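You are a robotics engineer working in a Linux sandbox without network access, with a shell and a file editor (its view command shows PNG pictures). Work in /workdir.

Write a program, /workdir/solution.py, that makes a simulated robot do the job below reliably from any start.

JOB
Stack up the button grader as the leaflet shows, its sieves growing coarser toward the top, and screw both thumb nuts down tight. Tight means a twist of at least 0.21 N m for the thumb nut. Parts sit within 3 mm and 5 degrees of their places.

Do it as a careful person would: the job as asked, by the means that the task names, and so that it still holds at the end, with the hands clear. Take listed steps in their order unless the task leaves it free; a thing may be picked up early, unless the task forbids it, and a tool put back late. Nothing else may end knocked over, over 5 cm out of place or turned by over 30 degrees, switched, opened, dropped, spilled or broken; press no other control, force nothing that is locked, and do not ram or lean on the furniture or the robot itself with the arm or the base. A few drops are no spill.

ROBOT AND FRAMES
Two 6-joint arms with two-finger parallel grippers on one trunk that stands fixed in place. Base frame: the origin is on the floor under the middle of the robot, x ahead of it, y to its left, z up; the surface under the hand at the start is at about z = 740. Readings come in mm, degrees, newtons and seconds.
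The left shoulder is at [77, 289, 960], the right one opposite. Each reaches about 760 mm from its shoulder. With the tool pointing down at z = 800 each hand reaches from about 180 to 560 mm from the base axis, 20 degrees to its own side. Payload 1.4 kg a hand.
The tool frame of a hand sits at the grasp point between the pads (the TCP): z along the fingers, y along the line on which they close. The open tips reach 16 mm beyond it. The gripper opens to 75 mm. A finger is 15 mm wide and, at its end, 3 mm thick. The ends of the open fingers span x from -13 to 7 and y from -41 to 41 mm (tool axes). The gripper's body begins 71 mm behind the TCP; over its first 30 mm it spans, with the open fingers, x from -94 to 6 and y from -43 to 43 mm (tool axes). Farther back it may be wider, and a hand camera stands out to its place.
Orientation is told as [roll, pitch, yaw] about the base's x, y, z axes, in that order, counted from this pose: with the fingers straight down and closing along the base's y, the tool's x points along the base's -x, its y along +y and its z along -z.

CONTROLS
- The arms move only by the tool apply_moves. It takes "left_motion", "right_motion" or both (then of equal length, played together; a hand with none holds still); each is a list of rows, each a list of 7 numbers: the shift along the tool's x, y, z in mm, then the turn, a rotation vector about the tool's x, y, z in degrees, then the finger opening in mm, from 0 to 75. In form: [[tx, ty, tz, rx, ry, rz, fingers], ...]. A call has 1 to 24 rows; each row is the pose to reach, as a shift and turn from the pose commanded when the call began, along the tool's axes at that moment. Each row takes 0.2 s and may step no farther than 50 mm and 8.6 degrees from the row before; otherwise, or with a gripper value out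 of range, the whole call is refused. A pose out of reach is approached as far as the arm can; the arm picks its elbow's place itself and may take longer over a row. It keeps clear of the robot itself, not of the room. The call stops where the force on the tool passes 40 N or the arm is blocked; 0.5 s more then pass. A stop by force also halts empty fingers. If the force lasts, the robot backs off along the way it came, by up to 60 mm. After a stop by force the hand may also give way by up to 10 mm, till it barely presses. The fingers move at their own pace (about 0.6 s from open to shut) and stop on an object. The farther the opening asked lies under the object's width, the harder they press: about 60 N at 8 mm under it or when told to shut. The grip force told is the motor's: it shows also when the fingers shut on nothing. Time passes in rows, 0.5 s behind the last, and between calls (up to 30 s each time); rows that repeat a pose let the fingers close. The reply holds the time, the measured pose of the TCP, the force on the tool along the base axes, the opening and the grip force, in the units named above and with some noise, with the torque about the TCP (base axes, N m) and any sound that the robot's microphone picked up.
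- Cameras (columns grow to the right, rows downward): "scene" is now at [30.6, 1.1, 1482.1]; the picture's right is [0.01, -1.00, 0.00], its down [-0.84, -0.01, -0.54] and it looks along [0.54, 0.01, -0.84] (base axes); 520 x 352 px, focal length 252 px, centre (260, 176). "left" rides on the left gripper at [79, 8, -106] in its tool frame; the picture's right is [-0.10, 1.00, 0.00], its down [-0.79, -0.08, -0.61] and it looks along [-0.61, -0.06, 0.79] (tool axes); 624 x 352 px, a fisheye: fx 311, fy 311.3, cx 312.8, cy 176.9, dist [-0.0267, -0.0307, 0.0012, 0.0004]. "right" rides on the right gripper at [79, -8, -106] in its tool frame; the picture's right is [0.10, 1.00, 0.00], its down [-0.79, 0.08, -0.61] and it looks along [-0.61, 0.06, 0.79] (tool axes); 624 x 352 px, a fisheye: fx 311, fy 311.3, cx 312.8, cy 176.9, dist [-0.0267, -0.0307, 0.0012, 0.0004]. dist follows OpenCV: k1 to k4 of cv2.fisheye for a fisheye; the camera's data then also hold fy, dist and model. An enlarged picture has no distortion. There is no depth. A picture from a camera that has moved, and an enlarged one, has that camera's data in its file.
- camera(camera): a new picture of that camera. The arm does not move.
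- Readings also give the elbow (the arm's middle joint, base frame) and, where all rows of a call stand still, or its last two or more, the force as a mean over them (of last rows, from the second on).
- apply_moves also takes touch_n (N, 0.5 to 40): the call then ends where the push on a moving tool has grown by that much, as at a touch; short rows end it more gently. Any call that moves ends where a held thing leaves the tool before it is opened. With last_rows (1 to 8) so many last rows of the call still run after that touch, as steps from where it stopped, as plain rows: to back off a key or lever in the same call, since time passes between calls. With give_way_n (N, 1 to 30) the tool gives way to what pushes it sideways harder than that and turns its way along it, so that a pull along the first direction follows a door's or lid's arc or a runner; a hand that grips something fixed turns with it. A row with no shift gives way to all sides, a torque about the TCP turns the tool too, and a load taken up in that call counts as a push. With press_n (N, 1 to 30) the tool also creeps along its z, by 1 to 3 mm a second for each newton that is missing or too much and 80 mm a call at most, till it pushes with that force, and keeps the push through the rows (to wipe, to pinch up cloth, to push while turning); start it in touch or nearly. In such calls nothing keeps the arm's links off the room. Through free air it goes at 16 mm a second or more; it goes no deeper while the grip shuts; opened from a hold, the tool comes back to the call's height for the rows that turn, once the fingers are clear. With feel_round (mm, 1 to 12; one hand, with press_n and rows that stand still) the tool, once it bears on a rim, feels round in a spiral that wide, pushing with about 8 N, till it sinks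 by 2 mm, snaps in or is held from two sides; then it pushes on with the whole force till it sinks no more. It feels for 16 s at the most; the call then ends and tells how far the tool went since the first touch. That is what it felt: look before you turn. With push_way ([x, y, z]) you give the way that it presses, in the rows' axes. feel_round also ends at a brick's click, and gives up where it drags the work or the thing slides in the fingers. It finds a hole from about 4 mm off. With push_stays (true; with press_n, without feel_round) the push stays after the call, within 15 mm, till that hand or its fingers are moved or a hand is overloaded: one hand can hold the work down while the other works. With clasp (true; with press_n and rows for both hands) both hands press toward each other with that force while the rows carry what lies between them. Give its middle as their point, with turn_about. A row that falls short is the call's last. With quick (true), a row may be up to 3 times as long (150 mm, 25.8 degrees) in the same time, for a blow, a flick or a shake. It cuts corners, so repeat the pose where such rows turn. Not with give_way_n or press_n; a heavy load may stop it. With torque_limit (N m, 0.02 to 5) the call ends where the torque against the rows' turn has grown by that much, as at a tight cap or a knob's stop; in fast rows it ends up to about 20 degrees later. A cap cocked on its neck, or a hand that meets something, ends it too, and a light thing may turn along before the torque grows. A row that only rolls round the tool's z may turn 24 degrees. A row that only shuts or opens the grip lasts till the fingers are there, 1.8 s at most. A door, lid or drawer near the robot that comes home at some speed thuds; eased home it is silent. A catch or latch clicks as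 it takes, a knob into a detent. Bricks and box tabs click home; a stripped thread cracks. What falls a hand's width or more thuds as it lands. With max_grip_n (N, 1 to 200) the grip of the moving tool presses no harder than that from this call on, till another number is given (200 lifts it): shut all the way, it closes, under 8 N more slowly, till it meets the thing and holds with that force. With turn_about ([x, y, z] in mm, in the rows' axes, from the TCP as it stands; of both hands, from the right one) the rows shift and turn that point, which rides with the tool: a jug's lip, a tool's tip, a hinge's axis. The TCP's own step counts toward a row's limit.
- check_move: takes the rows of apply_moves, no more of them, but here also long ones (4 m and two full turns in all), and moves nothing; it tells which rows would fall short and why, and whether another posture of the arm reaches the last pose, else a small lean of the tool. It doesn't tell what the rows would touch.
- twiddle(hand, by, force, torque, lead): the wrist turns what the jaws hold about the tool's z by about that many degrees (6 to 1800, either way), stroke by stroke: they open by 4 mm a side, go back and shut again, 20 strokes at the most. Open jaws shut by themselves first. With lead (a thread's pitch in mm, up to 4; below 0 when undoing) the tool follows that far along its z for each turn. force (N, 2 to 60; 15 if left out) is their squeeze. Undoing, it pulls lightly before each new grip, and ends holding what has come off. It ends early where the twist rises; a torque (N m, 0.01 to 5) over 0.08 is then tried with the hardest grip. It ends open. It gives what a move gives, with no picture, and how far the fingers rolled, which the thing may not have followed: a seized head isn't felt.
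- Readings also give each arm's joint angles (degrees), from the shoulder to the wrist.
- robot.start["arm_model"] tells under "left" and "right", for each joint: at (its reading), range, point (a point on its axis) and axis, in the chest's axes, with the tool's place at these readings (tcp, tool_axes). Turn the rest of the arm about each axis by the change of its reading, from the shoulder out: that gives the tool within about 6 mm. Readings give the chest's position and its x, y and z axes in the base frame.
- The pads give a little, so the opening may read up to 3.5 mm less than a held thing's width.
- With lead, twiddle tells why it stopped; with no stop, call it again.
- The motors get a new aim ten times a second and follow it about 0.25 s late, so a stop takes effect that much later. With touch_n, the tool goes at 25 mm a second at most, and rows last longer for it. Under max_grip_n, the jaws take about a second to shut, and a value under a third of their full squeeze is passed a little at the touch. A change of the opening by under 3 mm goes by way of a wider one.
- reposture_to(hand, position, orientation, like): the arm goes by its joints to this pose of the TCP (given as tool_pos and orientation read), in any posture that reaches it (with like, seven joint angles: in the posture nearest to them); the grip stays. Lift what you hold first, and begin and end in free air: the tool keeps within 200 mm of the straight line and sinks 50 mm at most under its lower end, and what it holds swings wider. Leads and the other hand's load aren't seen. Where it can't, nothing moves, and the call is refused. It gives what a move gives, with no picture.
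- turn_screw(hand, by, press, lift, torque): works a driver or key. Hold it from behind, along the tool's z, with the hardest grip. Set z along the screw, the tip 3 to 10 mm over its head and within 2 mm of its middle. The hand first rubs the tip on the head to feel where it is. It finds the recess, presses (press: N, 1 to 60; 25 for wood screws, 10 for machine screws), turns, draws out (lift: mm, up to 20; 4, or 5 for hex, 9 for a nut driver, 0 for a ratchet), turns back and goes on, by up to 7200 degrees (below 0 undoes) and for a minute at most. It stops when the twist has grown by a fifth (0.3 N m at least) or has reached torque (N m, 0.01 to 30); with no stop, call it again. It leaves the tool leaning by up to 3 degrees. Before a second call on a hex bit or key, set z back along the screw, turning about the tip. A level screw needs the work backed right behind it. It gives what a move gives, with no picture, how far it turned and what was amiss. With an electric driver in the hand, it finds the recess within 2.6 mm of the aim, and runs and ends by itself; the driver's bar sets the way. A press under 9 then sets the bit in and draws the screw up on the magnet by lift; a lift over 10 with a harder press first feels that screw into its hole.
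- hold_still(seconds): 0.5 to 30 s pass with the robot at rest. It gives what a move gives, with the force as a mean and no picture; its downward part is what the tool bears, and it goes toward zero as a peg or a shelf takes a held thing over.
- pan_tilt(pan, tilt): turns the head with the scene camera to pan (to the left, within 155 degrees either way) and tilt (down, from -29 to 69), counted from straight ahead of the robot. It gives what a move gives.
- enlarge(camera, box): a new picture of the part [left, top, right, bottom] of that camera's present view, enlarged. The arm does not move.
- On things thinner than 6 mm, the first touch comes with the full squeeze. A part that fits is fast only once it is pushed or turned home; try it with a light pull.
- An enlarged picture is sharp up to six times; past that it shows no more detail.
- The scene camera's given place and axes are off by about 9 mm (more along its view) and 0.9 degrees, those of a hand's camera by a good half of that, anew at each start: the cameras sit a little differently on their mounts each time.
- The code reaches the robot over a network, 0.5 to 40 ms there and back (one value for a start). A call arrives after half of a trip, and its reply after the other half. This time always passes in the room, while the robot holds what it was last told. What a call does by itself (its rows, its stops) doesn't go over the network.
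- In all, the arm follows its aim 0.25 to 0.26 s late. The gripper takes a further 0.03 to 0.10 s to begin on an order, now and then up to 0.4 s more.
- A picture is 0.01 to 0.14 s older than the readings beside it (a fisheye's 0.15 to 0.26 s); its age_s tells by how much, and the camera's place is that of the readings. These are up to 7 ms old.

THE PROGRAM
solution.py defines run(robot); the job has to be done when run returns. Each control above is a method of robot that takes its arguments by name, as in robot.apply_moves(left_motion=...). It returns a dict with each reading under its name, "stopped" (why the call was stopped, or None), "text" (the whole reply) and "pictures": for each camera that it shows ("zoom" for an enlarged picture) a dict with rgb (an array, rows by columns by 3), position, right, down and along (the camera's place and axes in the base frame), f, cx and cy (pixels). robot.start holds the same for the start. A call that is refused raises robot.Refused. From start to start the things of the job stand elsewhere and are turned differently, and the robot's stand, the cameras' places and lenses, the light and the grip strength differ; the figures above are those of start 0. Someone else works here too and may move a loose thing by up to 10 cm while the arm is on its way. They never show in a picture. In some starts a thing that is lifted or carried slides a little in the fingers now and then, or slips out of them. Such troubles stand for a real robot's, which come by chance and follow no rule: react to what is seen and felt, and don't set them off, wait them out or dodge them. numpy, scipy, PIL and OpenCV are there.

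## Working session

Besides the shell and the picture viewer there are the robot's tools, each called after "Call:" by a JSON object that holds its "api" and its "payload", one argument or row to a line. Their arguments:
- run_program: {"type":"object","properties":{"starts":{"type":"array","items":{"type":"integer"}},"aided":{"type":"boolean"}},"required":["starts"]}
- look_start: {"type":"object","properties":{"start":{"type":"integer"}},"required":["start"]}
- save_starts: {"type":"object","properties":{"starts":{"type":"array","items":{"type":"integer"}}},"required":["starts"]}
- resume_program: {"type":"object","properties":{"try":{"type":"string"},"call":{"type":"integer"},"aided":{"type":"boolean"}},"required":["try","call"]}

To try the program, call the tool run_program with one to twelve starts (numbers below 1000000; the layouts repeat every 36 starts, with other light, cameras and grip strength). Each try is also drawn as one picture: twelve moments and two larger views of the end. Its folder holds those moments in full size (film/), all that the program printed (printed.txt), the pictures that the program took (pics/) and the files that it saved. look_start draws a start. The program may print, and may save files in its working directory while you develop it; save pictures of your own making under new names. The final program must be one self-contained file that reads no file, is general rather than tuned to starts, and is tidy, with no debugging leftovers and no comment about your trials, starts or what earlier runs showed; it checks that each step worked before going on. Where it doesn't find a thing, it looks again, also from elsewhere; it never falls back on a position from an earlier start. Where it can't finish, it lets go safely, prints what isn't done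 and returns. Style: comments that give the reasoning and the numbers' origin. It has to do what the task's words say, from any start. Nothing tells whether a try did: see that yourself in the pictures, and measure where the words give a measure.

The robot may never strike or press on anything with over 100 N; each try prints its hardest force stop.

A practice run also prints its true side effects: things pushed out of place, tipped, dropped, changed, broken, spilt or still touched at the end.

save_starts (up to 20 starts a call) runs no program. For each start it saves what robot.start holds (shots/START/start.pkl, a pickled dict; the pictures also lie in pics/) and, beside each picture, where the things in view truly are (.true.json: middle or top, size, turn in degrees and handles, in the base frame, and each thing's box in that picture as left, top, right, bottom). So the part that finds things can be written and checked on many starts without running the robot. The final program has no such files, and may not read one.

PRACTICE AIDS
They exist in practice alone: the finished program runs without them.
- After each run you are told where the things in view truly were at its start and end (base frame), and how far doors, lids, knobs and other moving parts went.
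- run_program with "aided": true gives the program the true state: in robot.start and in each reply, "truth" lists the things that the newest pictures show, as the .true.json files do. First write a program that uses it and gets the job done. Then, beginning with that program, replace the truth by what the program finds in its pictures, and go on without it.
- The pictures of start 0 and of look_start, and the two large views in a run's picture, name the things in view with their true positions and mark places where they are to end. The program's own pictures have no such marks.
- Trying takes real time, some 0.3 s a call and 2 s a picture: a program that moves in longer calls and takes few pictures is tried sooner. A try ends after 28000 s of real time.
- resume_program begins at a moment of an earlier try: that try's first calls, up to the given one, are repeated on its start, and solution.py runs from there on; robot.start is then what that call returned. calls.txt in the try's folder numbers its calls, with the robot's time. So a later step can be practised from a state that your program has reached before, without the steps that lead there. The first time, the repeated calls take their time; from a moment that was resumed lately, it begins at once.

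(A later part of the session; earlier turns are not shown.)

```bash
cd /workdir; ls; ls dev; ls runs | tail -30
```

```text
__pycache__
dev
dist.py
pics
runs
shots
snaps
solution.py
start0
baseedge.py
bed.py
begin.py
bench.py
bench2.py
bench3.py
bodyfit.py
build.sh
cal1.pkl
cal1.py
cal2.py
cal3.py
calls.py
chk_settle.py
ck.py
col0.py
col1.py
core.py
drives.py
e1.py
e2.py
e3.py
e4.py
e5.py
e6.py
e7.py
e8.py
edit1.py
edit2.py
edit3.py
edit4.py
edit5.py
edit6.py
edit7.py
efit.py
efit2.py
elb.py
elb2.py
fing1.py
fing2.pkl
fing2.py
fit0.py
fit1.py
fits.py
geo.py
geo2.py
geo3.py
harness.py
harness_old.py
ikfit.py
ikfit2.py
ikres.py
kin0.py
land.py
lay.py
layouts.pkl
lays.py
lays2.py
lays3.py
lays4.py
leadfit.py
leads.py
lib0.py
mk.sh
mk_surveys.py
mont.py
mv.py
negp.py
nutfit.py
offs.py
plot_t.py
replay.py
resume.sh
rodw.py
routes.py
scores.py
scores2.py
scores3.py
scores4.py
shapes1.py
shear.py
shear2.py
show.py
snap.py
snap2.py
sol023.py
sol027.py
sol028.py
sol030.py
sol031.py
sol032.py
sol033.py
sol034.py
solA.py
solB.py
solnew.py
src
src027
src028
src030
src032
src033
src033dev
src034
stiff.py
t_bar.py
t_cal.py
t_eye.py
t_fall.py
t_find.py
t_fore.py
t_fore2.py
t_lid.py
t_lie.py
t_re.py
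t_regain.py
t_routes.py
t_settle.py
t_survey.py
t_survey1.py
th.pkl
tones.pkl
top.py
tr.py
v.sh
x_body.py
x_cam.py
x_drop.py
x_ik.py
x_nut.py
x_nut2.py
x_nut3.py
x_rec.py
032_start110
032_start112
032_start114
032_start116
032_start117
032_start119
032_start126
032_start127
033_start117
033_start144
033_start147
033_start149
033_start151
033_start153
033_start155
033_start156
033_start158
033_start160
033_start161
033_start163
034_start144
034_start145
034_start146
034_start148
034_start150
034_start152
034_start153
034_start154
034_start157
034_start159
```

```bash
cd /workdir/dev; wc -l src/*.py; cat src/50_job.py | sed -n 1,420p
```

```text
   327 src/10_geometry.py
    76 src/20_belief.py
   539 src/30_eyes.py
   380 src/40_arm.py
   254 src/45_room.py
   140 src/47_plan.py
   582 src/50_job.py
  2298 total


# ----------------------------------------------------------------------------------- the job

# Poses that turn every joint both ways over the work, to learn an arm's errors from:
# (x, y and heading toward the arm's own side, pitch, finger opening).
VIEWS = ((330, 200, -5, 0, 75), (390, 90, -65, 12, 40), (400, 200, 15, 20, 15),
         (300, 110, -35, 0, 55))
LOOKOUTS = ((510, 230, -50, 22, 75), (330, 220, -70, 0, 75), (400, 300, 10, 0, 75))
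SEATED = 1.9    # a part caught on a rim or a rod's tip stands at least 2.4 mm too high
# Under a push the soft wrist slides a caught part ahead by half the overshoot. To find the hole,
# the part is drawn back across it, and then round it: (ahead, aside).
WIGGLE = ([(ahead, 0) for ahead in (1.5, 3, 1.5, 0, -1.5, -3, -4.5, -6, -7, -5, -3)]
          + [(-1 - 2 * math.cos(a), 2 * math.sin(a)) for a in np.radians(range(36, 361, 36))]
          + [(-1, 0)])
# Tight is 0.21 N m, and a reading of the twist scatters by 0.07. With three times the scatter to
# spare, this is what one reading has to show, or the mean of three.
TWIST, MEAN_TWIST = 0.44, 0.33


class Seating:
    """A hand with a part over its seat. Offsets are (ahead, aside, up) as the hand faces."""

    def __init__(self, arm, base, seat):
        self.arm, self.part, self.base, self.seat = arm, arm.held, base, seat

    def goal(self, *offset):
        return self.base.pose() @ self.seat @ pose(offset) @ inverse(self.part.value)

    def miss(self):
        return (inverse(self.base.pose() @ self.seat) @ self.part.pose())[:3, 3]

    def ease(self, aside, up):
        """Lower the part to some height over its seat; tells whether it got there."""
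        self.arm.sink(self.goal(-0.5, aside, up), max(self.miss()[2] - up - 2, 1), free=False)
        if self.miss()[2] > up + 2.6:
            self.arm.drive([self.goal(x, aside + y, up - 1) for x, y in WIGGLE], free=False)
        return self.miss()[2] < up + 1.5 + SEATED

    def lower(self, aside):
        """Home by 10 mm at a time, so that a part that has caught is never pushed hard."""
        entry = self.part.shape.handling.entry
        steps = np.linspace(-1.5, entry - 5, math.ceil((entry - 3.5) / 10) + 1)[::-1]
        return all(self.ease(aside * (up == steps[0]), up) for up in steps)


class Wrench:
    """A hand at a nut that is on its rod. It turns the nut by swinging about the rod."""

    def __init__(self, nut, grip, ends):
        self.nut, self.grip, self.arm = nut, grip, grip.arm
        self.heading, (self.low, self.high) = grip.heading, ends

    def goal(self, heading):
        return faced(self.nut.pose(), [heading])[0] @ self.grip.hold

    def swing(self, heading, free=True):
        way = np.linspace(self.heading, heading, int(abs(heading - self.heading) / 7) + 2)[1:]
        self.arm.drive([self.goal(step) for step in way], free=free)
        self.heading = heading

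    def stroke(self, angle, step, squeeze):
        """Grip and turn clockwise, which is down the thread; yields the moments read on the way."""
        self.swing(self.high)
        self.arm.take(self.nut.name, NUT.handling.width, squeeze)
        count = math.ceil(angle / step)
        for _ in range(count):
            self.nut.value = raised(self.nut.value, -THREAD * angle / count / 360)
            self.swing(self.heading - angle / count, free=False)
            yield self.arm.reply[self.arm.name + '_moment'][2]

    def let_go(self):
        self.arm.grip(NUT.handling.width + NUT.handling.play)

    def leave(self):
        self.swing(self.grip.heading)
        self.arm.leave()


class Job:
    def __init__(self, robot):
        self.robot, self.belief = robot, Belief()
        self.base = Part(self.belief, 'base', BASE)
        self.stack = [Part(self.belief, *entry) for entry in STACK]
        self.parts = [self.base, *self.stack]
        self.tiers, self.nuts = self.stack[:6], self.stack[-2:]
        self.arms = [Arm(robot, self.belief, name) for name in ('left', 'right')]
        self.eyes, self.room = Eyes(robot, self.belief, self.parts), Room(self.parts, self.arms)
        self.eyes.grippers = [arm.hand for arm in self.arms]
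        self.planner = Planner(self.room)
        self.idle = [[], []]        # the moments read while each nut spun freely
        self.scene, self.aim, self.tight = None, None, []

    # ---- looking

    def begin(self):
        for arm in self.arms:
            arm.park()
        self.robot.pan_tilt(pan=0, tilt=60)
        picture = self.robot.camera(camera='scene')['pictures']['scene']
        self.scene = Camera(self.belief, 'scene', picture, None, camera_pose(picture),
                            [6, 6, 10, 0.7, 0.7, 0.7])
        self.survey()
        self.room.map(self.eyes)

    def search(self, sights):
        """Large parts first, and the lid before the pan, which it could be taken for."""
        for part in sorted(self.parts, key=lambda p: (p.shape is not LID, -p.shape.radius)):
            if not part.known:
                self.eyes.find(part, sights)

    def survey(self):
        """With the arms out of the way, look over the table for the parts that are not known."""
        for arm in self.arms:
            self.park(arm)
        tile = np.array(list(itertools.product((-170, 170), (-200, 200), [TABLE])))
        sights = [self.eyes.shoot(self.scene, tile + [x, y, 0])
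                  for x in (340, 620) for y in (0, -330, 330)]
        if self.eyes.table is None:
            self.eyes.map_table(sights)
        self.search(sights)

    def peer(self, arm, x, y, heading, pitch, opening):
        """A wide hand picture from above the rods."""
        arm.opening = opening
        self.travel(arm, pose([x, arm.side * y, 960], aimed(arm.side * heading, pitch)))
        arm.call('hold_still', seconds=0.5)
        corners = carry(arm.camera.pose(), [(-0.62, -0.62, 1), (0.62, 0.62, 1)])
        return self.eyes.shoot(arm.camera, corners)

    def locate(self, *parts):
        """Look for whatever is not known; the base and these parts have to be found.

        What the grader hides from the head, a free hand may see from the side.
        """
        def missing():
            return [part.name for part in (self.base, *parts) if not part.known]

        if not all(part.known for part in self.parts):
            self.survey()
        for arm, view in itertools.product(self.arms, LOOKOUTS):
            if missing() and not arm.held:
                self.search([self.peer(arm, *view)])
        lost = missing()
        if lost:        # it may have been taken for another part, so all are sought anew next time
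            for part in self.stack:
                part.known &= part.parent is not None
            raise Trouble(f'the {lost[0]} is not to be found')

    def calibrate(self, arm):
        for view in VIEWS:
            sight, saved = self.peer(arm, *view), self.belief.save()
            if self.eyes.absorb(sight, [arm.hand])[arm.hand] < GOOD_FIT:
                self.belief.restore(saved)
            self.eyes.study(sight, calibrated=False)

    def look(self, arm, *parts):
        """A hand picture of some parts; it lags, so the arm rests first."""
        if 'leant on' in arm.call('hold_still', seconds=0.5)['text']:
            raise Trouble(f'the {arm.name} arm leans on something')
        if arm.held and not arm.spans(arm.held.shape.handling.width):
            raise Trouble(f'the {arm.held.name} has left the fingers')
        return self.eyes.study(self.eyes.shoot(arm.camera, self.eyes.around(parts, 20)), parts)

    def look_at_grader(self, arm, *parts):
        """Before a hand goes in among the rods: is the grader, if in view, still where it was?"""
        found = self.look(arm, self.base, *parts)
        fits = [found[part] for part in found if part is self.base or part.seated]
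        self.base.known = found.get(self.base) or sum(fits) >= len(fits) / 2
        if not self.base.known:
            raise Trouble('the base is not where it was seen')

    # ---- moving

    def travel(self, arm, goal):
        """Only one arm is ever over the table."""
        if goal is not arm.berth:
            self.park(self.arms[arm is self.arms[0]])
        arm.drive(self.room.route(arm, goal))

    def park(self, arm):
        if not arm.parked:
            self.travel(arm, arm.berth)
            arm.park()

    def come(self, grip, goal):
        """Go to where the way down to a goal begins, and note it as the way out again."""
        top, self.aim = backed(goal, grip.rise, grip.slant), (grip.arm, goal)
        self.travel(grip.arm, top)
        grip.arm.way_out = top

    # ---- taking and leaving parts

    def pick(self, part, grip):
        arm, handling = grip.arm, part.shape.handling

        def grasp(height=0):
            place = part.pose()
            turned = grip.heading - yaw_of(place)
            turned = 180 * round(turned / 180) if part.shape.faces else turned
            return backed(place @ spin(turned) @ grip.hold, height, grip.slant)

        arm.opening = opening_for(handling, grip.hold)
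        self.come(grip, grasp())
        for height in (min(50, grip.rise), 24):
            arm.go(grasp(height))
            if not self.look(arm, part).get(part):
                self.eyes.dismiss(part)
                raise Trouble(f'the {part.name} is not where it was seen')
        arm.land(grasp(), 20, 2.0)
        arm.take(part.name, handling.width, handling.squeeze)
        # The pads square the part up across the fingers; along them it stays as it stood.
        slip = (inverse(grasp()) @ arm.pose())[:3, 3] * [1, 0, 1]
        part.put(arm.hand, inverse(grip.hold @ pose(slip)),
                 [1.5 if handling.aside else 0.7, 0.5, 0.7, 1.5, 1.5, 1.5])
        arm.held = part
        arm.leave()
        self.look(arm, part)

    def leaving(self, arm, place):
        """The best way to leave the held part at a place."""
        hold = inverse(arm.held.value)
        return self.room.best_end(arm, arm.held, eased(hold) if on_table(place) else hold, place)

    def release(self, arm, parent, value, sigma):
        """Open, and look whether the part stays put; gives whether it was seen."""
        part, arm.held = arm.held, None
        part.put(parent, value, sigma)
        arm.grip(part.shape.handling.width + part.shape.handling.play)
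        arm.go(raised(arm.pose(), 24), 10, free=False)
        seen = self.look(arm, part).get(part)
        arm.leave()
        return seen

    def set_down(self, arm, place):
        """Leave the held part on the table."""
        part, grip = arm.held, self.leaving(arm, place)
        if grip.arm is None:
            raise Trouble(f'the {part.name} cannot be set down as it is held')
        place = faced(place, [grip.heading])[0]
        self.come(grip, place @ grip.hold)
        arm.go(raised(place @ grip.hold, 28))
        self.look(arm, part)
        arm.sink(raised(place, -1) @ eased(inverse(part.value)), 24, free=False)
        part.known = self.release(arm, None, levelled(part.pose()), sliding(1.5, 1.5))

    def put_aside(self, arm):
        """Leave the held part wherever it is best taken again."""
        place = self.planner.relay(arm.held, [self.base.pose()],
                                   lambda place: self.leaving(arm, place))[1]
        if place is None:
            raise Trouble(f'there is no room to put the {arm.held.name} down')
        self.set_down(arm, place)

    def relay(self, part, sites, cost=np.inf):
        """Move a part off the base's sites, if it can then be seated for well under this cost."""
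        grip, place, later = self.planner.relay(
            part, sites, lambda place: self.room.best_grip(part, [part.pose(), place], rough=True))
        if max(later + 1.5, grip.cost) < cost:
            self.pick(part, grip)
            self.set_down(grip.arm, place)
            self.locate(part)

    def inspect(self, part):
        """From above a nut looks much the same whichever way it lies; from the side it does not."""
        part.shape = part.shape.upright
        hold = hold_pose(part.shape.handling, 41)
        grip = cheapest(self.room.best_end(arm, part, hold, part.pose()) for arm in self.arms)
        grip = grip if grip.arm else self.room.best_grip(part, [part.pose()], rough=True)
        if grip.arm is None:
            self.eyes.dismiss(part)
            raise Trouble(f'no hand can reach the {part.name}')
        arm, goal = grip.arm, faced(part.pose(), [grip.heading])[0] @ grip.hold
        arm.opening = opening_for(part.shape.handling, grip.hold)
        self.come(grip, goal)
        arm.go(raised(goal, 30))
        arm.call('hold_still', seconds=0.5)
        sight = self.eyes.shoot(arm.camera, self.eyes.around([part], 20))
        self.eyes.settle(part, [(part.pose(), sight)])
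        arm.leave()
        if not part.known:
            self.eyes.dismiss(part)
            raise Trouble(f'the {part.name} is not where it was seen')

    def stand_up(self, part):
        """Find a part and, if it has fallen over, turn it up by a quarter turn at a time."""
        for _ in range(6):
            self.locate(part)
            if part.maybe_fallen:
                self.inspect(part)
            part.maybe_fallen = isinstance(part.shape, Fallen)
            if not part.maybe_fallen:
                return
            grip, fallen = self.planner.fitting(part, part.pose())[0], part.shape
            if grip.cost > AWKWARD:
                self.relay(part, [self.base.pose()], grip.cost)
                grip = self.planner.fitting(part, part.pose())[0]
            if grip.arm and part.shape is fallen:
                self.pick(part, grip)
                part.shape = fallen.upper
                part.put(grip.arm.hand, part.value @ fallen.lie @ inverse(fallen.upper.lie), SLIDE)
                self.put_aside(grip.arm)
        raise Trouble(f'the {part.name} cannot be stood up')

    def look_at_stack(self, arm, *parts):
        """After a touch: each tier has play in the one below, so they may all have shifted."""
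        for tier in self.tiers:
            if tier.seated:
                tier.loosen(sliding(0.7, 0), keep=0.7)
        return self.look(arm, *parts)

    def enter(self, seating, below):
        """Line the held part up by two looks and lower it; if it catches, try a little aside."""
        arm, part, entry = seating.arm, seating.part, seating.part.shape.handling.entry
        for aside in (0, 0, 1.5, -1.5):
            arm.go(seating.goal(0, 0, entry + 20))
            self.look(arm, part, below)
            arm.land(seating.goal(0, aside, entry + 6), 12, 1.3)
            self.look(arm, part, below)
            lowered = seating.lower(aside)
            self.look_at_stack(arm, part, below)
            if lowered and seating.miss()[2] < SEATED:
                return
        raise Trouble(f'the {part.name} does not go into its seat')

    def straighten(self, seating, below):
        """Pressing a tier home shears the stack by the play of all its joints, up to 4 mm.

        So the tier is eased off its seat again, and with it the stack is drawn back upright.
        Each pull scatters by a millimetre or two, and 3 mm are allowed.
        """
        aim = np.zeros(2)
        for within in (1.2, 1.2, 1.3, 1.5, 1.7, 2, 2):
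            if length(seating.miss()[:2]) > within:
                aim -= seating.miss()[:2] / 2
                seating.arm.go(seating.goal(*aim, 0.7), free=False)
                self.look_at_stack(seating.arm, seating.part, below)

    def set_in(self, arm, seat):
        """Bring the held part over its seat on the base, set it in and leave it there."""
        part, grip = arm.held, self.leaving(arm, self.base.pose() @ seat)
        if grip.arm is None:
            raise Trouble(f'the {part.name} cannot be seated as it is held')
        seat = seat @ spin(grip.heading - yaw_of(self.base.pose() @ seat))
        seating = Seating(arm, self.base, seat)
        below = max((other for other in self.stack if other.seated), default=self.base,
                    key=lambda other: other.level - length(other.value[:2, 3] - seat[:2, 3]))
        self.come(grip, seating.goal(0, 0, 0))
        self.look_at_grader(arm, part)
        self.enter(seating, below)
        if part in self.tiers:
            self.straighten(seating, below)
            if seating.miss()[2] > 5:       # that has drawn its 7 mm spigot nearly out again
                self.enter(seating, below)
        play = [1, 1, 0] if part in self.tiers else 0       # the rods centre all other parts
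        seen = self.release(arm, self.base, seat @ pose(play * seating.miss()),
                            [0.6, 0.6, 1.0, 1.2, 1.2, 0.5])
        miss = seating.miss()
        # A nut is fast on its thread by now; whether it comes down is watched later on.
        if seen and part.shape is not NUT and (miss[2] > SEATED + 0.5 or length(miss[:2]) > 2.5):
            raise Trouble(f'the {part.name} does not sit right')
        part.put(self.base, seat @ pose(play * miss),
                 [0.4, 0.4, 0.4 if part.shape is NUT else 0.1, 0.1, 0.1, 0.3])
        part.seated = True

    def fit(self, part):
        """Bring a part to its seat from wherever it is."""
        self.stand_up(part)
        holder = next((arm for arm in self.arms if arm.held is part), None)
        if holder:
            seat = min(self.planner.free_seats(part),
                       key=lambda seat: self.leaving(holder, self.base.pose() @ seat).cost)
            return self.set_in(holder, seat)
        grip, seat = self.planner.fitting(part, part.pose())
        if grip.cost > 2 * AWKWARD:
            self.relay(part, [self.base.pose()], grip.cost)
            grip, seat = self.planner.fitting(part, part.pose())
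        if grip.arm is None:
            self.eyes.dismiss(part)
            raise Trouble(f'no hand can bring the {part.name} to its seat')
        self.pick(part, grip)
        self.set_in(grip.arm, seat)

    # ---- making room

    def drag(self, rod, step):
        """Slide the bare base over the table by a rod."""
        grip, handling = self.planner.rod_grip(rod, step), BASE.handling
        if grip.arm is None:
            raise Trouble('no hand can take the base by its rod')
        arm = grip.arm

        def grasp(height=0):
            foot = faced(self.base.pose() @ pose([rod, 0, 0]), [grip.heading])[0]
            return backed(foot @ grip.hold, height, grip.slant)

        arm.opening = handling.width + handling.play
        self.come(grip, grasp())
        self.look_at_grader(arm)
        arm.go(grasp(30))
        self.look(arm, self.base)
        arm.land(grasp(), 24, 2.5)
        arm.take('rod', handling.width, handling.squeeze)
        start, self.base.known = arm.pose(), False
        # The base takes some 5 N to slide, and the arm would trail by 15 mm for that.
        arm.drive([shifted(start, share * step) for share in np.linspace(0, 1, 24)],
                  force=5 * unit(step), free=False)
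        arm.go(arm.pose(), free=False)
        arm.way_out = backed(arm.pose(), grip.rise, grip.slant)
        arm.grip(handling.width + handling.play)
        arm.leave()

    def prepare(self, drags=2):
        """While the base is still bare, mend all that would be out of reach later on."""
        for part in self.stack:
            self.stand_up(part)
        drag = self.planner.best_drag() if drags else None
        sites = [self.base.pose(), *(drag[2] if drag else [])]
        for part in self.planner.in_the_way(sites) if drag else []:
            self.relay(part, sites)
```

```bash
cd /workdir/dev; sed -n 420,600p src/50_job.py; cat src/40_arm.py
```

```text
            self.relay(part, sites)
        for part in self.stack:
            with self.planner.rehearsal(sites[-1], part):
                cost = self.planner.fitting(part, part.pose())[0].cost
            if cost > AWKWARD:
                self.relay(part, sites, cost)
        if drag:
            self.drag(*drag[:2])
            self.prepare(drags - 1)

    # ---- the nuts

    def clearance(self, nut):
        """How far a nut still stands above its collar."""
        collar = min((part for part in self.stack if part.shape is COLLAR),
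                     key=lambda part: length(part.value[:3, 3] - nut.value[:3, 3]))
        return nut.value[2, 3] - collar.value[2, 3] - COLLAR.height

    def watch(self, wrench):
        """The strokes may have nudged the base, and the pads may have slipped on the nut."""
        self.base.loosen(sliding(0.4, 0.25))
        wrench.nut.loosen([0, 0, 0.12, 0, 0, 0])
        self.look(wrench.arm, wrench.nut)

    def reach(self, nut):
        """Bring an open hand round a nut that is on its rod."""
        self.locate()
        grip, ends = self.room.best_sweep(nut.pose())
        if grip.arm is None:
            raise Trouble('no hand can turn a thumb nut where it is')
        wrench = Wrench(nut, grip, ends)
        grip.arm.opening = NUT.handling.width + NUT.handling.play
        self.come(grip, wrench.goal(grip.heading))
        self.look_at_grader(grip.arm, nut)
        grip.arm.sink(wrench.goal(grip.heading), 24)
        self.watch(wrench)
        return wrench

    def run_down(self, nut):
        """Spin a nut down till it is half a millimetre above its collar, and no farther.

        The rods stand outside the lid's rim, so a nut that is tightened alone tips the bar over
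        that rim and lifts its other end seven times as far.
        """
        wrench, turned = self.reach(nut), 0
        for _ in range(90):
            angle = min(wrench.high - wrench.low, (self.clearance(nut) - 0.5) / THREAD * 360)
            if angle < 15:
                return wrench.leave()
            self.idle[self.nuts.index(nut)] += wrench.stroke(angle, 50, 20)
            wrench.let_go()
            turned += angle
            if turned > 280:
                wrench.swing(wrench.grip.heading)
                self.watch(wrench)
                turned = 0
        raise Trouble('a thumb nut does not come down its thread')

    def wring(self, wrench, swing):
        """One firm stroke in small steps, which ends as soon as the nut is tight.

        What the arm read while it spun the nut freely is its own friction, and does not count.
        """
        idle, twists = max(0.1, np.median(self.idle[self.nuts.index(wrench.nut)] or [0])), []
        for moment in wrench.stroke(swing, 8, 45):
            twists.append(moment - idle)
            if twists[-1] >= TWIST or sum(twists[-3:]) >= 3 * MEAN_TWIST:
                self.tight.append(wrench.nut)
                break
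        wrench.arm.go(wrench.arm.pose(), free=False)    # the wrist has wound up by some degrees
        wrench.let_go()

    def tighten(self):
        """Turn the nuts by turns, a third of a turn at a time, till both are tight.

        Tightening one nut only ever adds to the load on the other.
        """
        for nut in self.nuts * 8:
            if nut not in self.tight:
                wrench = self.reach(nut)
                swing = min(wrench.high - wrench.low, 120)
                for _ in range(round(120 / swing)):
                    if nut not in self.tight:
                        self.wring(wrench, swing)
                wrench.leave()
        if len(self.tight) < 2:
            raise Trouble('a thumb nut does not get tight')

    # ---- the whole

    def recover(self, keep):
        """After a mishap: get the hands free, and unless told to keep it, put down any load."""
        for arm in self.arms:
            part = arm.held
            if part and not arm.spans(part.shape.handling.width):
                arm.held, part.known = None, False
                part.put(None, levelled(part.pose()), np.zeros(6))
            if not arm.held and arm.opening == 0:
                arm.grip(min(75, max(arm.width, 15) + 14))
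            arm.leave()
            if arm.held and (part.maybe_fallen or not keep):
                self.locate()
                self.put_aside(arm)

    def persist(self, step, *arguments):
        """Do a step, and after a mishap do it again from whatever state that has left.

        If mishaps go on, the part is taken anew, and the base is measured anew.
        """
        self.room.shunned = []
        for attempt in range(7):
            try:
                if attempt:
                    self.recover(keep=attempt % 2)
                if attempt in (2, 5):
                    self.base.known = False
                return step(*arguments)
            except (Trouble, self.robot.Refused) as mishap:
                print(f'Mishap: {mishap}.')
                self.room.shunned += [self.aim] if self.aim else []
        raise Trouble('the same step has failed seven times')

    def do(self):
        self.persist(self.begin)
        for arm in self.arms:
            self.persist(self.calibrate, arm)
        self.persist(self.prepare)
        for part in self.stack:
            self.persist(self.fit, part)
            if part.shape is NUT:
                self.persist(self.run_down, part)
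        self.persist(self.tighten)

    def withdraw(self):
        """Whatever has happened, leave nothing in the hands and the hands beside the table."""
        for _ in range(3):
            with suppress(Trouble, self.robot.Refused):
                self.recover(keep=False)
                for arm in self.arms:
                    self.park(arm)
                return

    def undone(self):
        """What is not done, with a last look from the head at whether the stack stands."""
        faults = [f'the {part.name} is not in place' for part in self.stack if not part.seated]
        faults += ['a thumb nut is not tight' for nut in self.nuts if nut not in self.tight]
        if not faults:
            found = self.eyes.study(self.eyes.shoot(self.scene, self.eyes.around([self.base], 10)))
            if sum(found.values()) < len(found) / 2:
                faults.append('the grader does not look as it should')
        return faults


def run(robot):
    job = Job(robot)
    try:
        job.do()
    except Trouble as trouble:
        print(f'Giving up: {trouble}.')
    finally:
        job.withdraw()
    faults = job.undone()
    print(f"Not done: {'; '.join(faults)}." if faults else 'The grader is stacked up and tight.')


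# ---------------------------------------------------------------------------------- the arms

JOINTS = [0, 1, 3, 4, 5, 6]     # of the seven readings, the third is no joint
# Measured per joint, shoulder to wrist, in degrees: how far the command must lead before the
# joint gives, the middle of that dead band, how much a stop scatters, and half the play between
# motor and link. Each 100 mm of lever that the gripper's weight has adds droop and friction.
# The stiffness is in N m a degree.
FRICTION = np.array([0.23, 0.48, 0.54, 0.59, 0.41, 0.28])
BIAS = np.array([0, -0.11, -0.1, 0.06, 0.06, 0])
SCATTER = np.array([0.06, 0.2, 0.33, 0.3, 0.13, 0.12])
PLAY = np.array([0.15, 0.04, 0.025, 0.06, 0.08, 0.04])
DROOP = np.array([0, 0.14, -0.1, 0.5, 0.8, 0])
LOAD_FRICTION = np.array([0, 0.1, 0, 0, 0, 0])
STIFFNESS = np.radians([80, 80, 80, 5, 5, 5])
EASY = np.array([0, 30, 90, 30, 90, 0.0])       # mid-range posture, elbow up


class Chain:
    """The arm as its readings have it, for many postures at once."""

    def __init__(self, model, chest):
        self.axes = unit(np.array(model['axis'])[JOINTS])
        self.points = np.array(model['point'])[JOINTS] + chest
        self.zero, self.limits = np.array(model['at'])[JOINTS], np.array(model['range'])[JOINTS].T
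        left, _, right = np.linalg.svd(np.array(model['tool_axes']).T)
        self.tool = pose(np.add(model['tcp'], chest), left @ right)
        self.screws = np.zeros((6, 4, 4))
        for screw, axis, point in zip(self.screws, self.axes, self.points):
            screw[:3, :3], screw[:3, 3] = skew(axis), np.cross(point, axis)

    def unfold(self, angles):
        """The tool's pose, and each joint's axis with a point on it."""
        swing = np.radians(angles - self.zero)[..., None, None]
        steps = (np.eye(4) + np.sin(swing) * self.screws
                 + (1 - np.cos(swing)) * (self.screws @ self.screws))
        for k in range(1, 6):
            steps[..., k, :, :] = steps[..., k - 1, :, :] @ steps[..., k, :, :]
        axes = (steps[..., :3, :3] @ self.axes[..., None])[..., 0]
        return steps[..., 5, :, :] @ self.tool, axes, carry(steps, self.points[:, None])[..., 0, :]

    def forward(self, angles):
        """The tool's pose, and how it shifts and turns for a degree of each joint."""
        tool, axes, points = self.unfold(angles)
        arms = tool[..., None, :3, 3] - points
        return tool, np.swapaxes(np.concatenate([np.radians(np.cross(axes, arms)), axes], -1),
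                                 -1, -2)

    def solve(self, goals, seed=None):
        """Joint angles for each pose by damped Newton steps; NaN where there are none."""
        angles = np.tile(EASY if seed is None else seed, (len(goals), 1))
        if seed is None:
            wrist = carry(goals, [[-44, 0, -168]])[:, 0] - self.points[0]
            angles[:, 0] = self.axes[0, 2] * np.degrees(np.arctan2(wrist[:, 1], wrist[:, 0]))
        busy = np.arange(len(goals))
        for _ in range(30):
            tool, slopes = self.forward(angles[busy])
            miss, back = gap(tool, goals[busy]), np.swapaxes(slopes, 1, 2)
            step = np.linalg.solve(back @ slopes + 1e-3 * np.eye(6), back @ miss[..., None])[..., 0]
            step *= np.minimum(1, 20 / (abs(step).max(1, keepdims=True) + 1e-9))
            # Under 16 degrees the elbow would flip over.
            angles[busy] = np.maximum(angles[busy] + step, [-400, -400, 16, -400, 1, -400])
            busy = busy[abs(miss).max(1) > 2e-3]
            if not len(busy):
                break
        angles[busy] = np.nan
        return angles

    def strain(self, angles):
        """A cost for postures near the joints' ends, a straight elbow or a folded wrist."""
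        room = np.minimum(angles - self.limits[0], self.limits[1] - angles).min(-1)
        room = np.minimum(room, angles[..., 2] - 24)
        cost = (np.exp((12 - room.clip(0)) / 6) + ((angles[..., 4] - 90) / 55) ** 4
                + ((angles[..., 4] - 90) / 80) ** 2)
        return np.where(room > 6, cost, np.inf)


class Links:
    """The true end of an arm: its base sits askew, and its joints are offset, loose and droop.

    The spreads are the measured differences between the readings and what hand pictures show.
    """

    def __init__(self, belief, chain):
        self.chain, self.shoulder = chain, pose(chain.points[0])
        self.root = Frame(belief, None, self.shoulder @ nudge([0, 0, -2, 0, -0.9, 0]),
                          [9, 9, 3, 0.35, 0.5, 0.35])
        self.value = np.r_[np.zeros(6), PLAY, DROOP]
        belief.enrol(self, np.r_[0.8, 0.8, 0.8, 2.2, 2.2, 2.2, 0.01 + PLAY / 3,
                                 0, 0.1, 0.2, 0.35, 0.2, 0])
        self.motors, self.slack = chain.zero.copy(), np.zeros(6)

    @staticmethod
    def corrected(value, error):
        return value + error

    def play(self):
        return np.maximum(self.value[6:12], 0.005)

    def follow(self, motors):
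        """A motor that turns back first crosses the play: slack runs from -1 to 1."""
        self.slack = np.clip(self.slack + (motors - self.motors) / self.play(), -1, 1)
        self.motors = motors

    def levers(self, angles):
        """The lever of the gripper's weight on each joint, in 100 mm."""
        tool, slopes = self.chain.forward(angles)
        weight = (tool[..., :3, :3] @ [-44, 0, -110])[..., None]
        rise = (np.degrees(slopes[..., 2, :]) + slopes[..., 3, :] * weight[..., 1, :]
                - slopes[..., 4, :] * weight[..., 0, :])
        return -rise / 100

    def bend(self, angles):
        return self.value[:6] + self.value[12:] * self.levers(angles)

    def angles(self):
        return self.motors + self.bend(self.motors) - self.value[6:12] * self.slack

    def footing(self):
        return self.root.pose() @ inverse(self.shoulder)

    def pose(self):
        return self.footing() @ self.chain.forward(self.angles())[0]

    def jacobian(self):
        tool, slopes = self.chain.forward(self.angles())
        slopes = np.kron(np.eye(2), tool[:3, :3].T) @ slopes
        result = transfer(inverse(self.shoulder) @ tool) @ self.root.jacobian()
        result[:, self.slots] += np.c_[slopes, -slopes * self.slack,
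                                       slopes * self.levers(self.motors)]
        return result


def balls_at(centres, radii):
    return np.concatenate([centres, np.broadcast_to(radii, centres.shape[:-1])[..., None]], -1)


def tool_reading(reply, name):
    axes = Rotation.from_euler('xyz', reply[name + '_orientation'], degrees=True).as_matrix()
    return pose(reply[name + '_tool_pos'], axes @ DOWN)


def line_between(start, end, pace):
    """Poses on a straight way, at most pace mm apart, that ease in at the end."""
    step = gap(start, end)
    far = max(length(step[:3]), 4 * length(step[3:]))       # 4 mm count as much as a degree
    marks, stride = [far], 2.0
    while marks[-1] > stride + 1:
        marks.append(marks[-1] - stride)
        stride = min(pace, 2.5 * stride)
    return [shifted(start, step * mark / (far + 1e-9)) for mark in reversed(marks)]


class Servo:
    """Keeps track of the pose that the robot is told to hold, and of its joints' friction.

    Rows count from the commanded pose, which the robot never tells. So a Kalman filter of its
    own learns the error of that pose (six moves) and each joint's extra friction (six angles)
    from how the joints trail. Its spreads are the measured scatter of moves through free air.
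    """

    FRESH = np.diag(np.r_[loose(0.3, 0.3), 0.11 * FRICTION + 0.4 * LOAD_FRICTION] ** 2)
    DRIFT = np.diag(np.r_[loose(0.06, 0.01), np.zeros(6)] ** 2)
    STOP = np.diag(loose(0.33, 0.11) ** 2)

    def __init__(self, links, command):
        self.links, self.command = links, command
        self.way, self.extra, self.cov = np.ones(6), np.zeros(6), self.FRESH.copy()

    def fade(self, kept):
        """Keep only these shares of what has been learnt."""
        self.extra *= kept[6:]
        self.cov = self.FRESH + np.outer(kept, kept) * (self.cov - self.FRESH)

    def restart(self, command, moved):
        self.command, self.way = command, np.where(abs(moved) > SCATTER, np.sign(moved), self.way)
        self.fade(np.repeat([0, 1], 6))

    def advance(self, command, moved):
        link = block_diag(transfer(inverse(self.command) @ command), np.eye(6))
        self.command, self.cov = command, link @ self.cov @ link.T + self.DRIFT
        self.fade(np.repeat([1, math.exp(-length(moved) / 150)], 6))

    def leads(self, angles):
        """For some postures in turn: the leads for friction and for play, which both depend on
        the way that a joint last moved, and which joints are still on the move at the end.
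        """
        anchor, ways = self.links.angles(), []
        for posture in angles:
            change = posture - anchor
            self.way = np.where(change * self.way < -SCATTER / 3, -self.way, self.way)
            pressing = change * self.way > 0
            anchor = np.where(pressing, posture, anchor)
            ways.append(self.way)
        friction = FRICTION + LOAD_FRICTION * abs(self.links.levers(angles)) + self.extra
        return BIAS + ways * friction, ways * self.links.play(), pressing

    def learn(self, surplus, sliding):
        """A joint that slides trails by just its lead, and no joint trails by more."""
        tool, slopes = self.links.chain.forward(self.links.motors)
        telling = sliding | (surplus * self.way > 0)
        to_joints = np.linalg.inv(np.kron(np.eye(2), tool[:3, :3].T) @ slopes)[telling]
        rows = np.c_[-to_joints, np.diag(self.way)[telling]]
        noise = to_joints @ self.STOP @ to_joints.T + np.diag(SCATTER[telling] ** 2 / 4)
        gain = self.cov @ rows.T @ np.linalg.inv(rows @ self.cov @ rows.T + noise)
        error = gain @ surplus[telling].clip(-1.5, 1.5)
        self.command, self.extra = self.command @ nudge(error[:6]), self.extra + error[6:]
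        self.cov = self.cov - gain @ rows @ self.cov


class Gripper(Frame):
    """The fingers. As a parent, it holds a part."""

    shape = gripper(75.0)


class Arm:
    """One arm with its gripper and camera. Goals are true poses of the fingers."""

    WANDER = loose(0.5, 0.1)    # what the model of Links leaves unexplained between postures

    def __init__(self, robot, belief, name):
        self.robot, self.name, self.side = robot, name, 1 if name == 'left' else -1
        start = robot.start
        self.chain = Chain(start['arm_model'][name], start['chest position'])
        self.links = Links(belief, self.chain)
        self.wander = Frame(belief, self.links, np.eye(4), self.WANDER)
        self.hand = Gripper(belief, self.wander, np.eye(4), loose(0.7, 0.25))
        self.servo, picture = Servo(self.links, tool_reading(start, name)), start['pictures'][name]
        self.camera = Camera(belief, name, picture, self.wander,
                             inverse(self.servo.command) @ camera_pose(picture),
                             [3.5, 3.5, 6.5, 0.4, 0.4, 0.4])
        self.opening, self.width, self.held, self.way_out = 75.0, 75.0, None, None
        self.berth, self.parked = pose([230, 470 * self.side, 990], aimed(40 * self.side, 0)), False

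    def pose(self):
        return self.hand.pose()

    def outward(self, place):
        return unit((place[:3, 3] - self.chain.points[0]) * [1, 1, 0])

    def call(self, control, **arguments):
        reply = getattr(self.robot, control)(**arguments)
        # The pose is read more finely than the joint angles, so they are worked out from it.
        motors = np.array(reply[self.name + '_joint angles'])[JOINTS]
        exact = self.chain.solve(tool_reading(reply, self.name)[None], motors)[0]
        motors = exact if abs(exact - motors).max() < 0.5 else motors
        travel = length(motors - self.links.motors)
        self.links.follow(motors)
        keep = math.exp(-travel / 40)
        self.wander.value = nudge(keep * gap(np.eye(4), self.wander.value))
        self.wander.loosen(self.WANDER * math.sqrt(1.01 - keep ** 2), keep)
        width = reply[self.name + '_width']
        if abs(width - self.width) > 0.4:
            self.hand.shape = gripper(max(width, 0.0))
        self.width, self.reply = width, reply
        return reply

    def reposture(self, goal, like):
        """Go by the joints to a pose as read. After it the commanded pose is known again."""
        angles = Rotation.from_matrix(goal[:3, :3] @ DOWN).as_euler('xyz', degrees=True)
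        before = self.links.motors
        self.call('reposture_to', hand=self.name, position=goal[:3, 3].tolist(),
                  orientation=angles.tolist(), like=np.insert(like, 2, 0).tolist())
        self.servo.restart(goal, self.links.motors - before)

    def play_rows(self, aims, **limits):
        """Send commanded poses, in as many rows and calls as it takes."""
        self.parked, commands = False, [self.servo.command]
        for aim in aims:
            last, step = commands[-1], gap(commands[-1], aim)
            count = int(max(length(step[:3]) / 45, length(step[3:]) / 8)) + 1    # a row's limits
            commands += [shifted(last, step * k / count) for k in range(1, count + 1)]
        for first in range(1, len(commands), 24):
            batch, before = np.array(commands[first:first + 24]), self.links.motors
            rows = [[*step, self.opening]
                    for step in gap(np.eye(4), inverse(self.servo.command) @ batch).tolist()]
            reply = self.call('apply_moves', **{self.name + '_motion': rows}, **limits)
            self.servo.advance(batch[-1], self.links.motors - before)
            if reply['stopped'] or 'out of reach' in reply['text']:
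                self.servo.restart(tool_reading(reply, self.name), np.zeros(6))
                with suppress(self.robot.Refused):
                    self.reposture(self.servo.command, self.links.motors)
                if reply['stopped']:
                    raise Trouble(f"the {self.name} arm stopped: {reply['stopped']}")
                raise OutOfReach(f'the {self.name} arm fell short of a pose')

    def grip(self, opening, force=None):
        self.opening = float(opening)
        self.play_rows([self.servo.command], **({'max_grip_n': force} if force else {}))

    def spans(self, width):
        """Whether the fingers are shut on something that thick; the pads give by up to 3.5 mm."""
        return self.opening == 0 and self.width > max(0.8, width - 4)

    def take(self, name, width, squeeze):
        before = self.opening
        self.grip(0, squeeze)
        if not self.spans(width) or self.width > before - 11:       # they have 14 mm of play
            raise Trouble(f'the fingers closed to {self.width} mm on the {name}')

    def angles_for(self, goals):
        tip = inverse(self.wander.value @ self.hand.value)
        return self.chain.solve(inverse(self.links.footing()) @ np.array(goals) @ tip)

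    def poses_for(self, angles):
        tip = self.wander.value @ self.hand.value
        return self.links.footing() @ self.chain.forward(angles)[0] @ tip

    def forearm(self, angles):
        """Balls along the forearm, and round the wrist's motor, which touches at up to 57 mm."""
        joints = self.chain.unfold(angles)[2][..., 2:5, :]
        blend = np.array([(0.5, 0.5, 0), (0.25, 0.75, 0), (0, 1, 0), (0, 0, 1)])
        return balls_at(carry(self.links.footing(), blend @ joints), [45, 45, 45, 57])

    def give(self, angles, force):
        """How far the joints yield when the hand bears its load and pushes through its middle."""
        tool, slopes = self.chain.forward(angles)
        force, middle = np.array(force, float), np.zeros(3)
        if self.held:
            force[2] += self.held.shape.handling.weight
            middle = carry(self.held.value, [[0, 0, self.held.shape.height / 2]])[0]
        moment = np.cross(tool[..., :3, :3] @ middle, force) / 1000
        return (np.degrees(force @ slopes[..., :3, :]) / 1000
                + (moment[..., None] * slopes[..., 3:, :]).sum(-2)) / STIFFNESS

    def drive(self, path, force=(0, 0, 0), free=True):
        """Follow true poses, one a row. Only moves through free air teach about the friction."""
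        angles = self.angles_for(path)
        # With the elbow all but straight, the hand may be centimetres from where it is read.
        if not np.isfinite(angles).all() or angles[-1, 2] < 27:
            raise OutOfReach(f"a pose is out of the {self.name} arm's reach")
        leads, play, pressing = self.servo.leads(angles)
        leads += self.give(angles, force)
        aims = (angles - self.links.bend(angles) + play + leads).clip(
            self.chain.limits[0] + 0.5, self.chain.limits[1] - 0.5)
        before = self.links.motors
        self.play_rows(self.chain.forward(aims)[0])
        if free:
            self.servo.learn(aims[-1] - leads[-1] - self.links.motors,
                             pressing & (abs(self.links.motors - before) > 2 * SCATTER))

    def go(self, goal, pace=15.0, **how):
        self.drive(line_between(self.pose(), goal, pace), **how)

    def sink(self, goal, height, **how):
        """Straight down to a goal from that high above it, slowly enough to get in line first."""
        self.drive([raised(goal, lift) for lift in np.linspace(height, 0, int(height / 3) + 2)],
                   **how)

    def land(self, goal, height, within):
        """Every stop scatters by about a millimetre, and more where joints have just turned back.

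        So a stop that misses is not corrected on the spot: the hand comes down anew.
        """
        for attempt in range(3):
            if attempt:
                self.go(raised(goal, height + 4))
            self.sink(goal, height)
            miss = gap(self.pose(), goal)
            if length(miss[:3] * [1, 1, 0.5]) < within * (1 + attempt / 4):
                return

    def leave(self):
        """Go back up the way that the hand came down, at first straight up."""
        if self.way_out is not None:
            start, top = self.pose(), self.way_out
            clear = raised(start, np.clip(top[2, 3] - start[2, 3], 0, 26))
            try:
                self.drive([*line_between(clear, start, 10)[-2::-1], *line_between(clear, top, 20)])
            except OutOfReach:      # close to its own stand the robot takes no small steps
                self.way_out = None
                self.drive([clear, top])
            self.way_out = None

    def park(self):
        """Beside the table, where the arm hides nothing from the scene camera."""
        self.reposture(self.berth, self.chain.solve(self.berth[None])[0])
        self.parked = True
```

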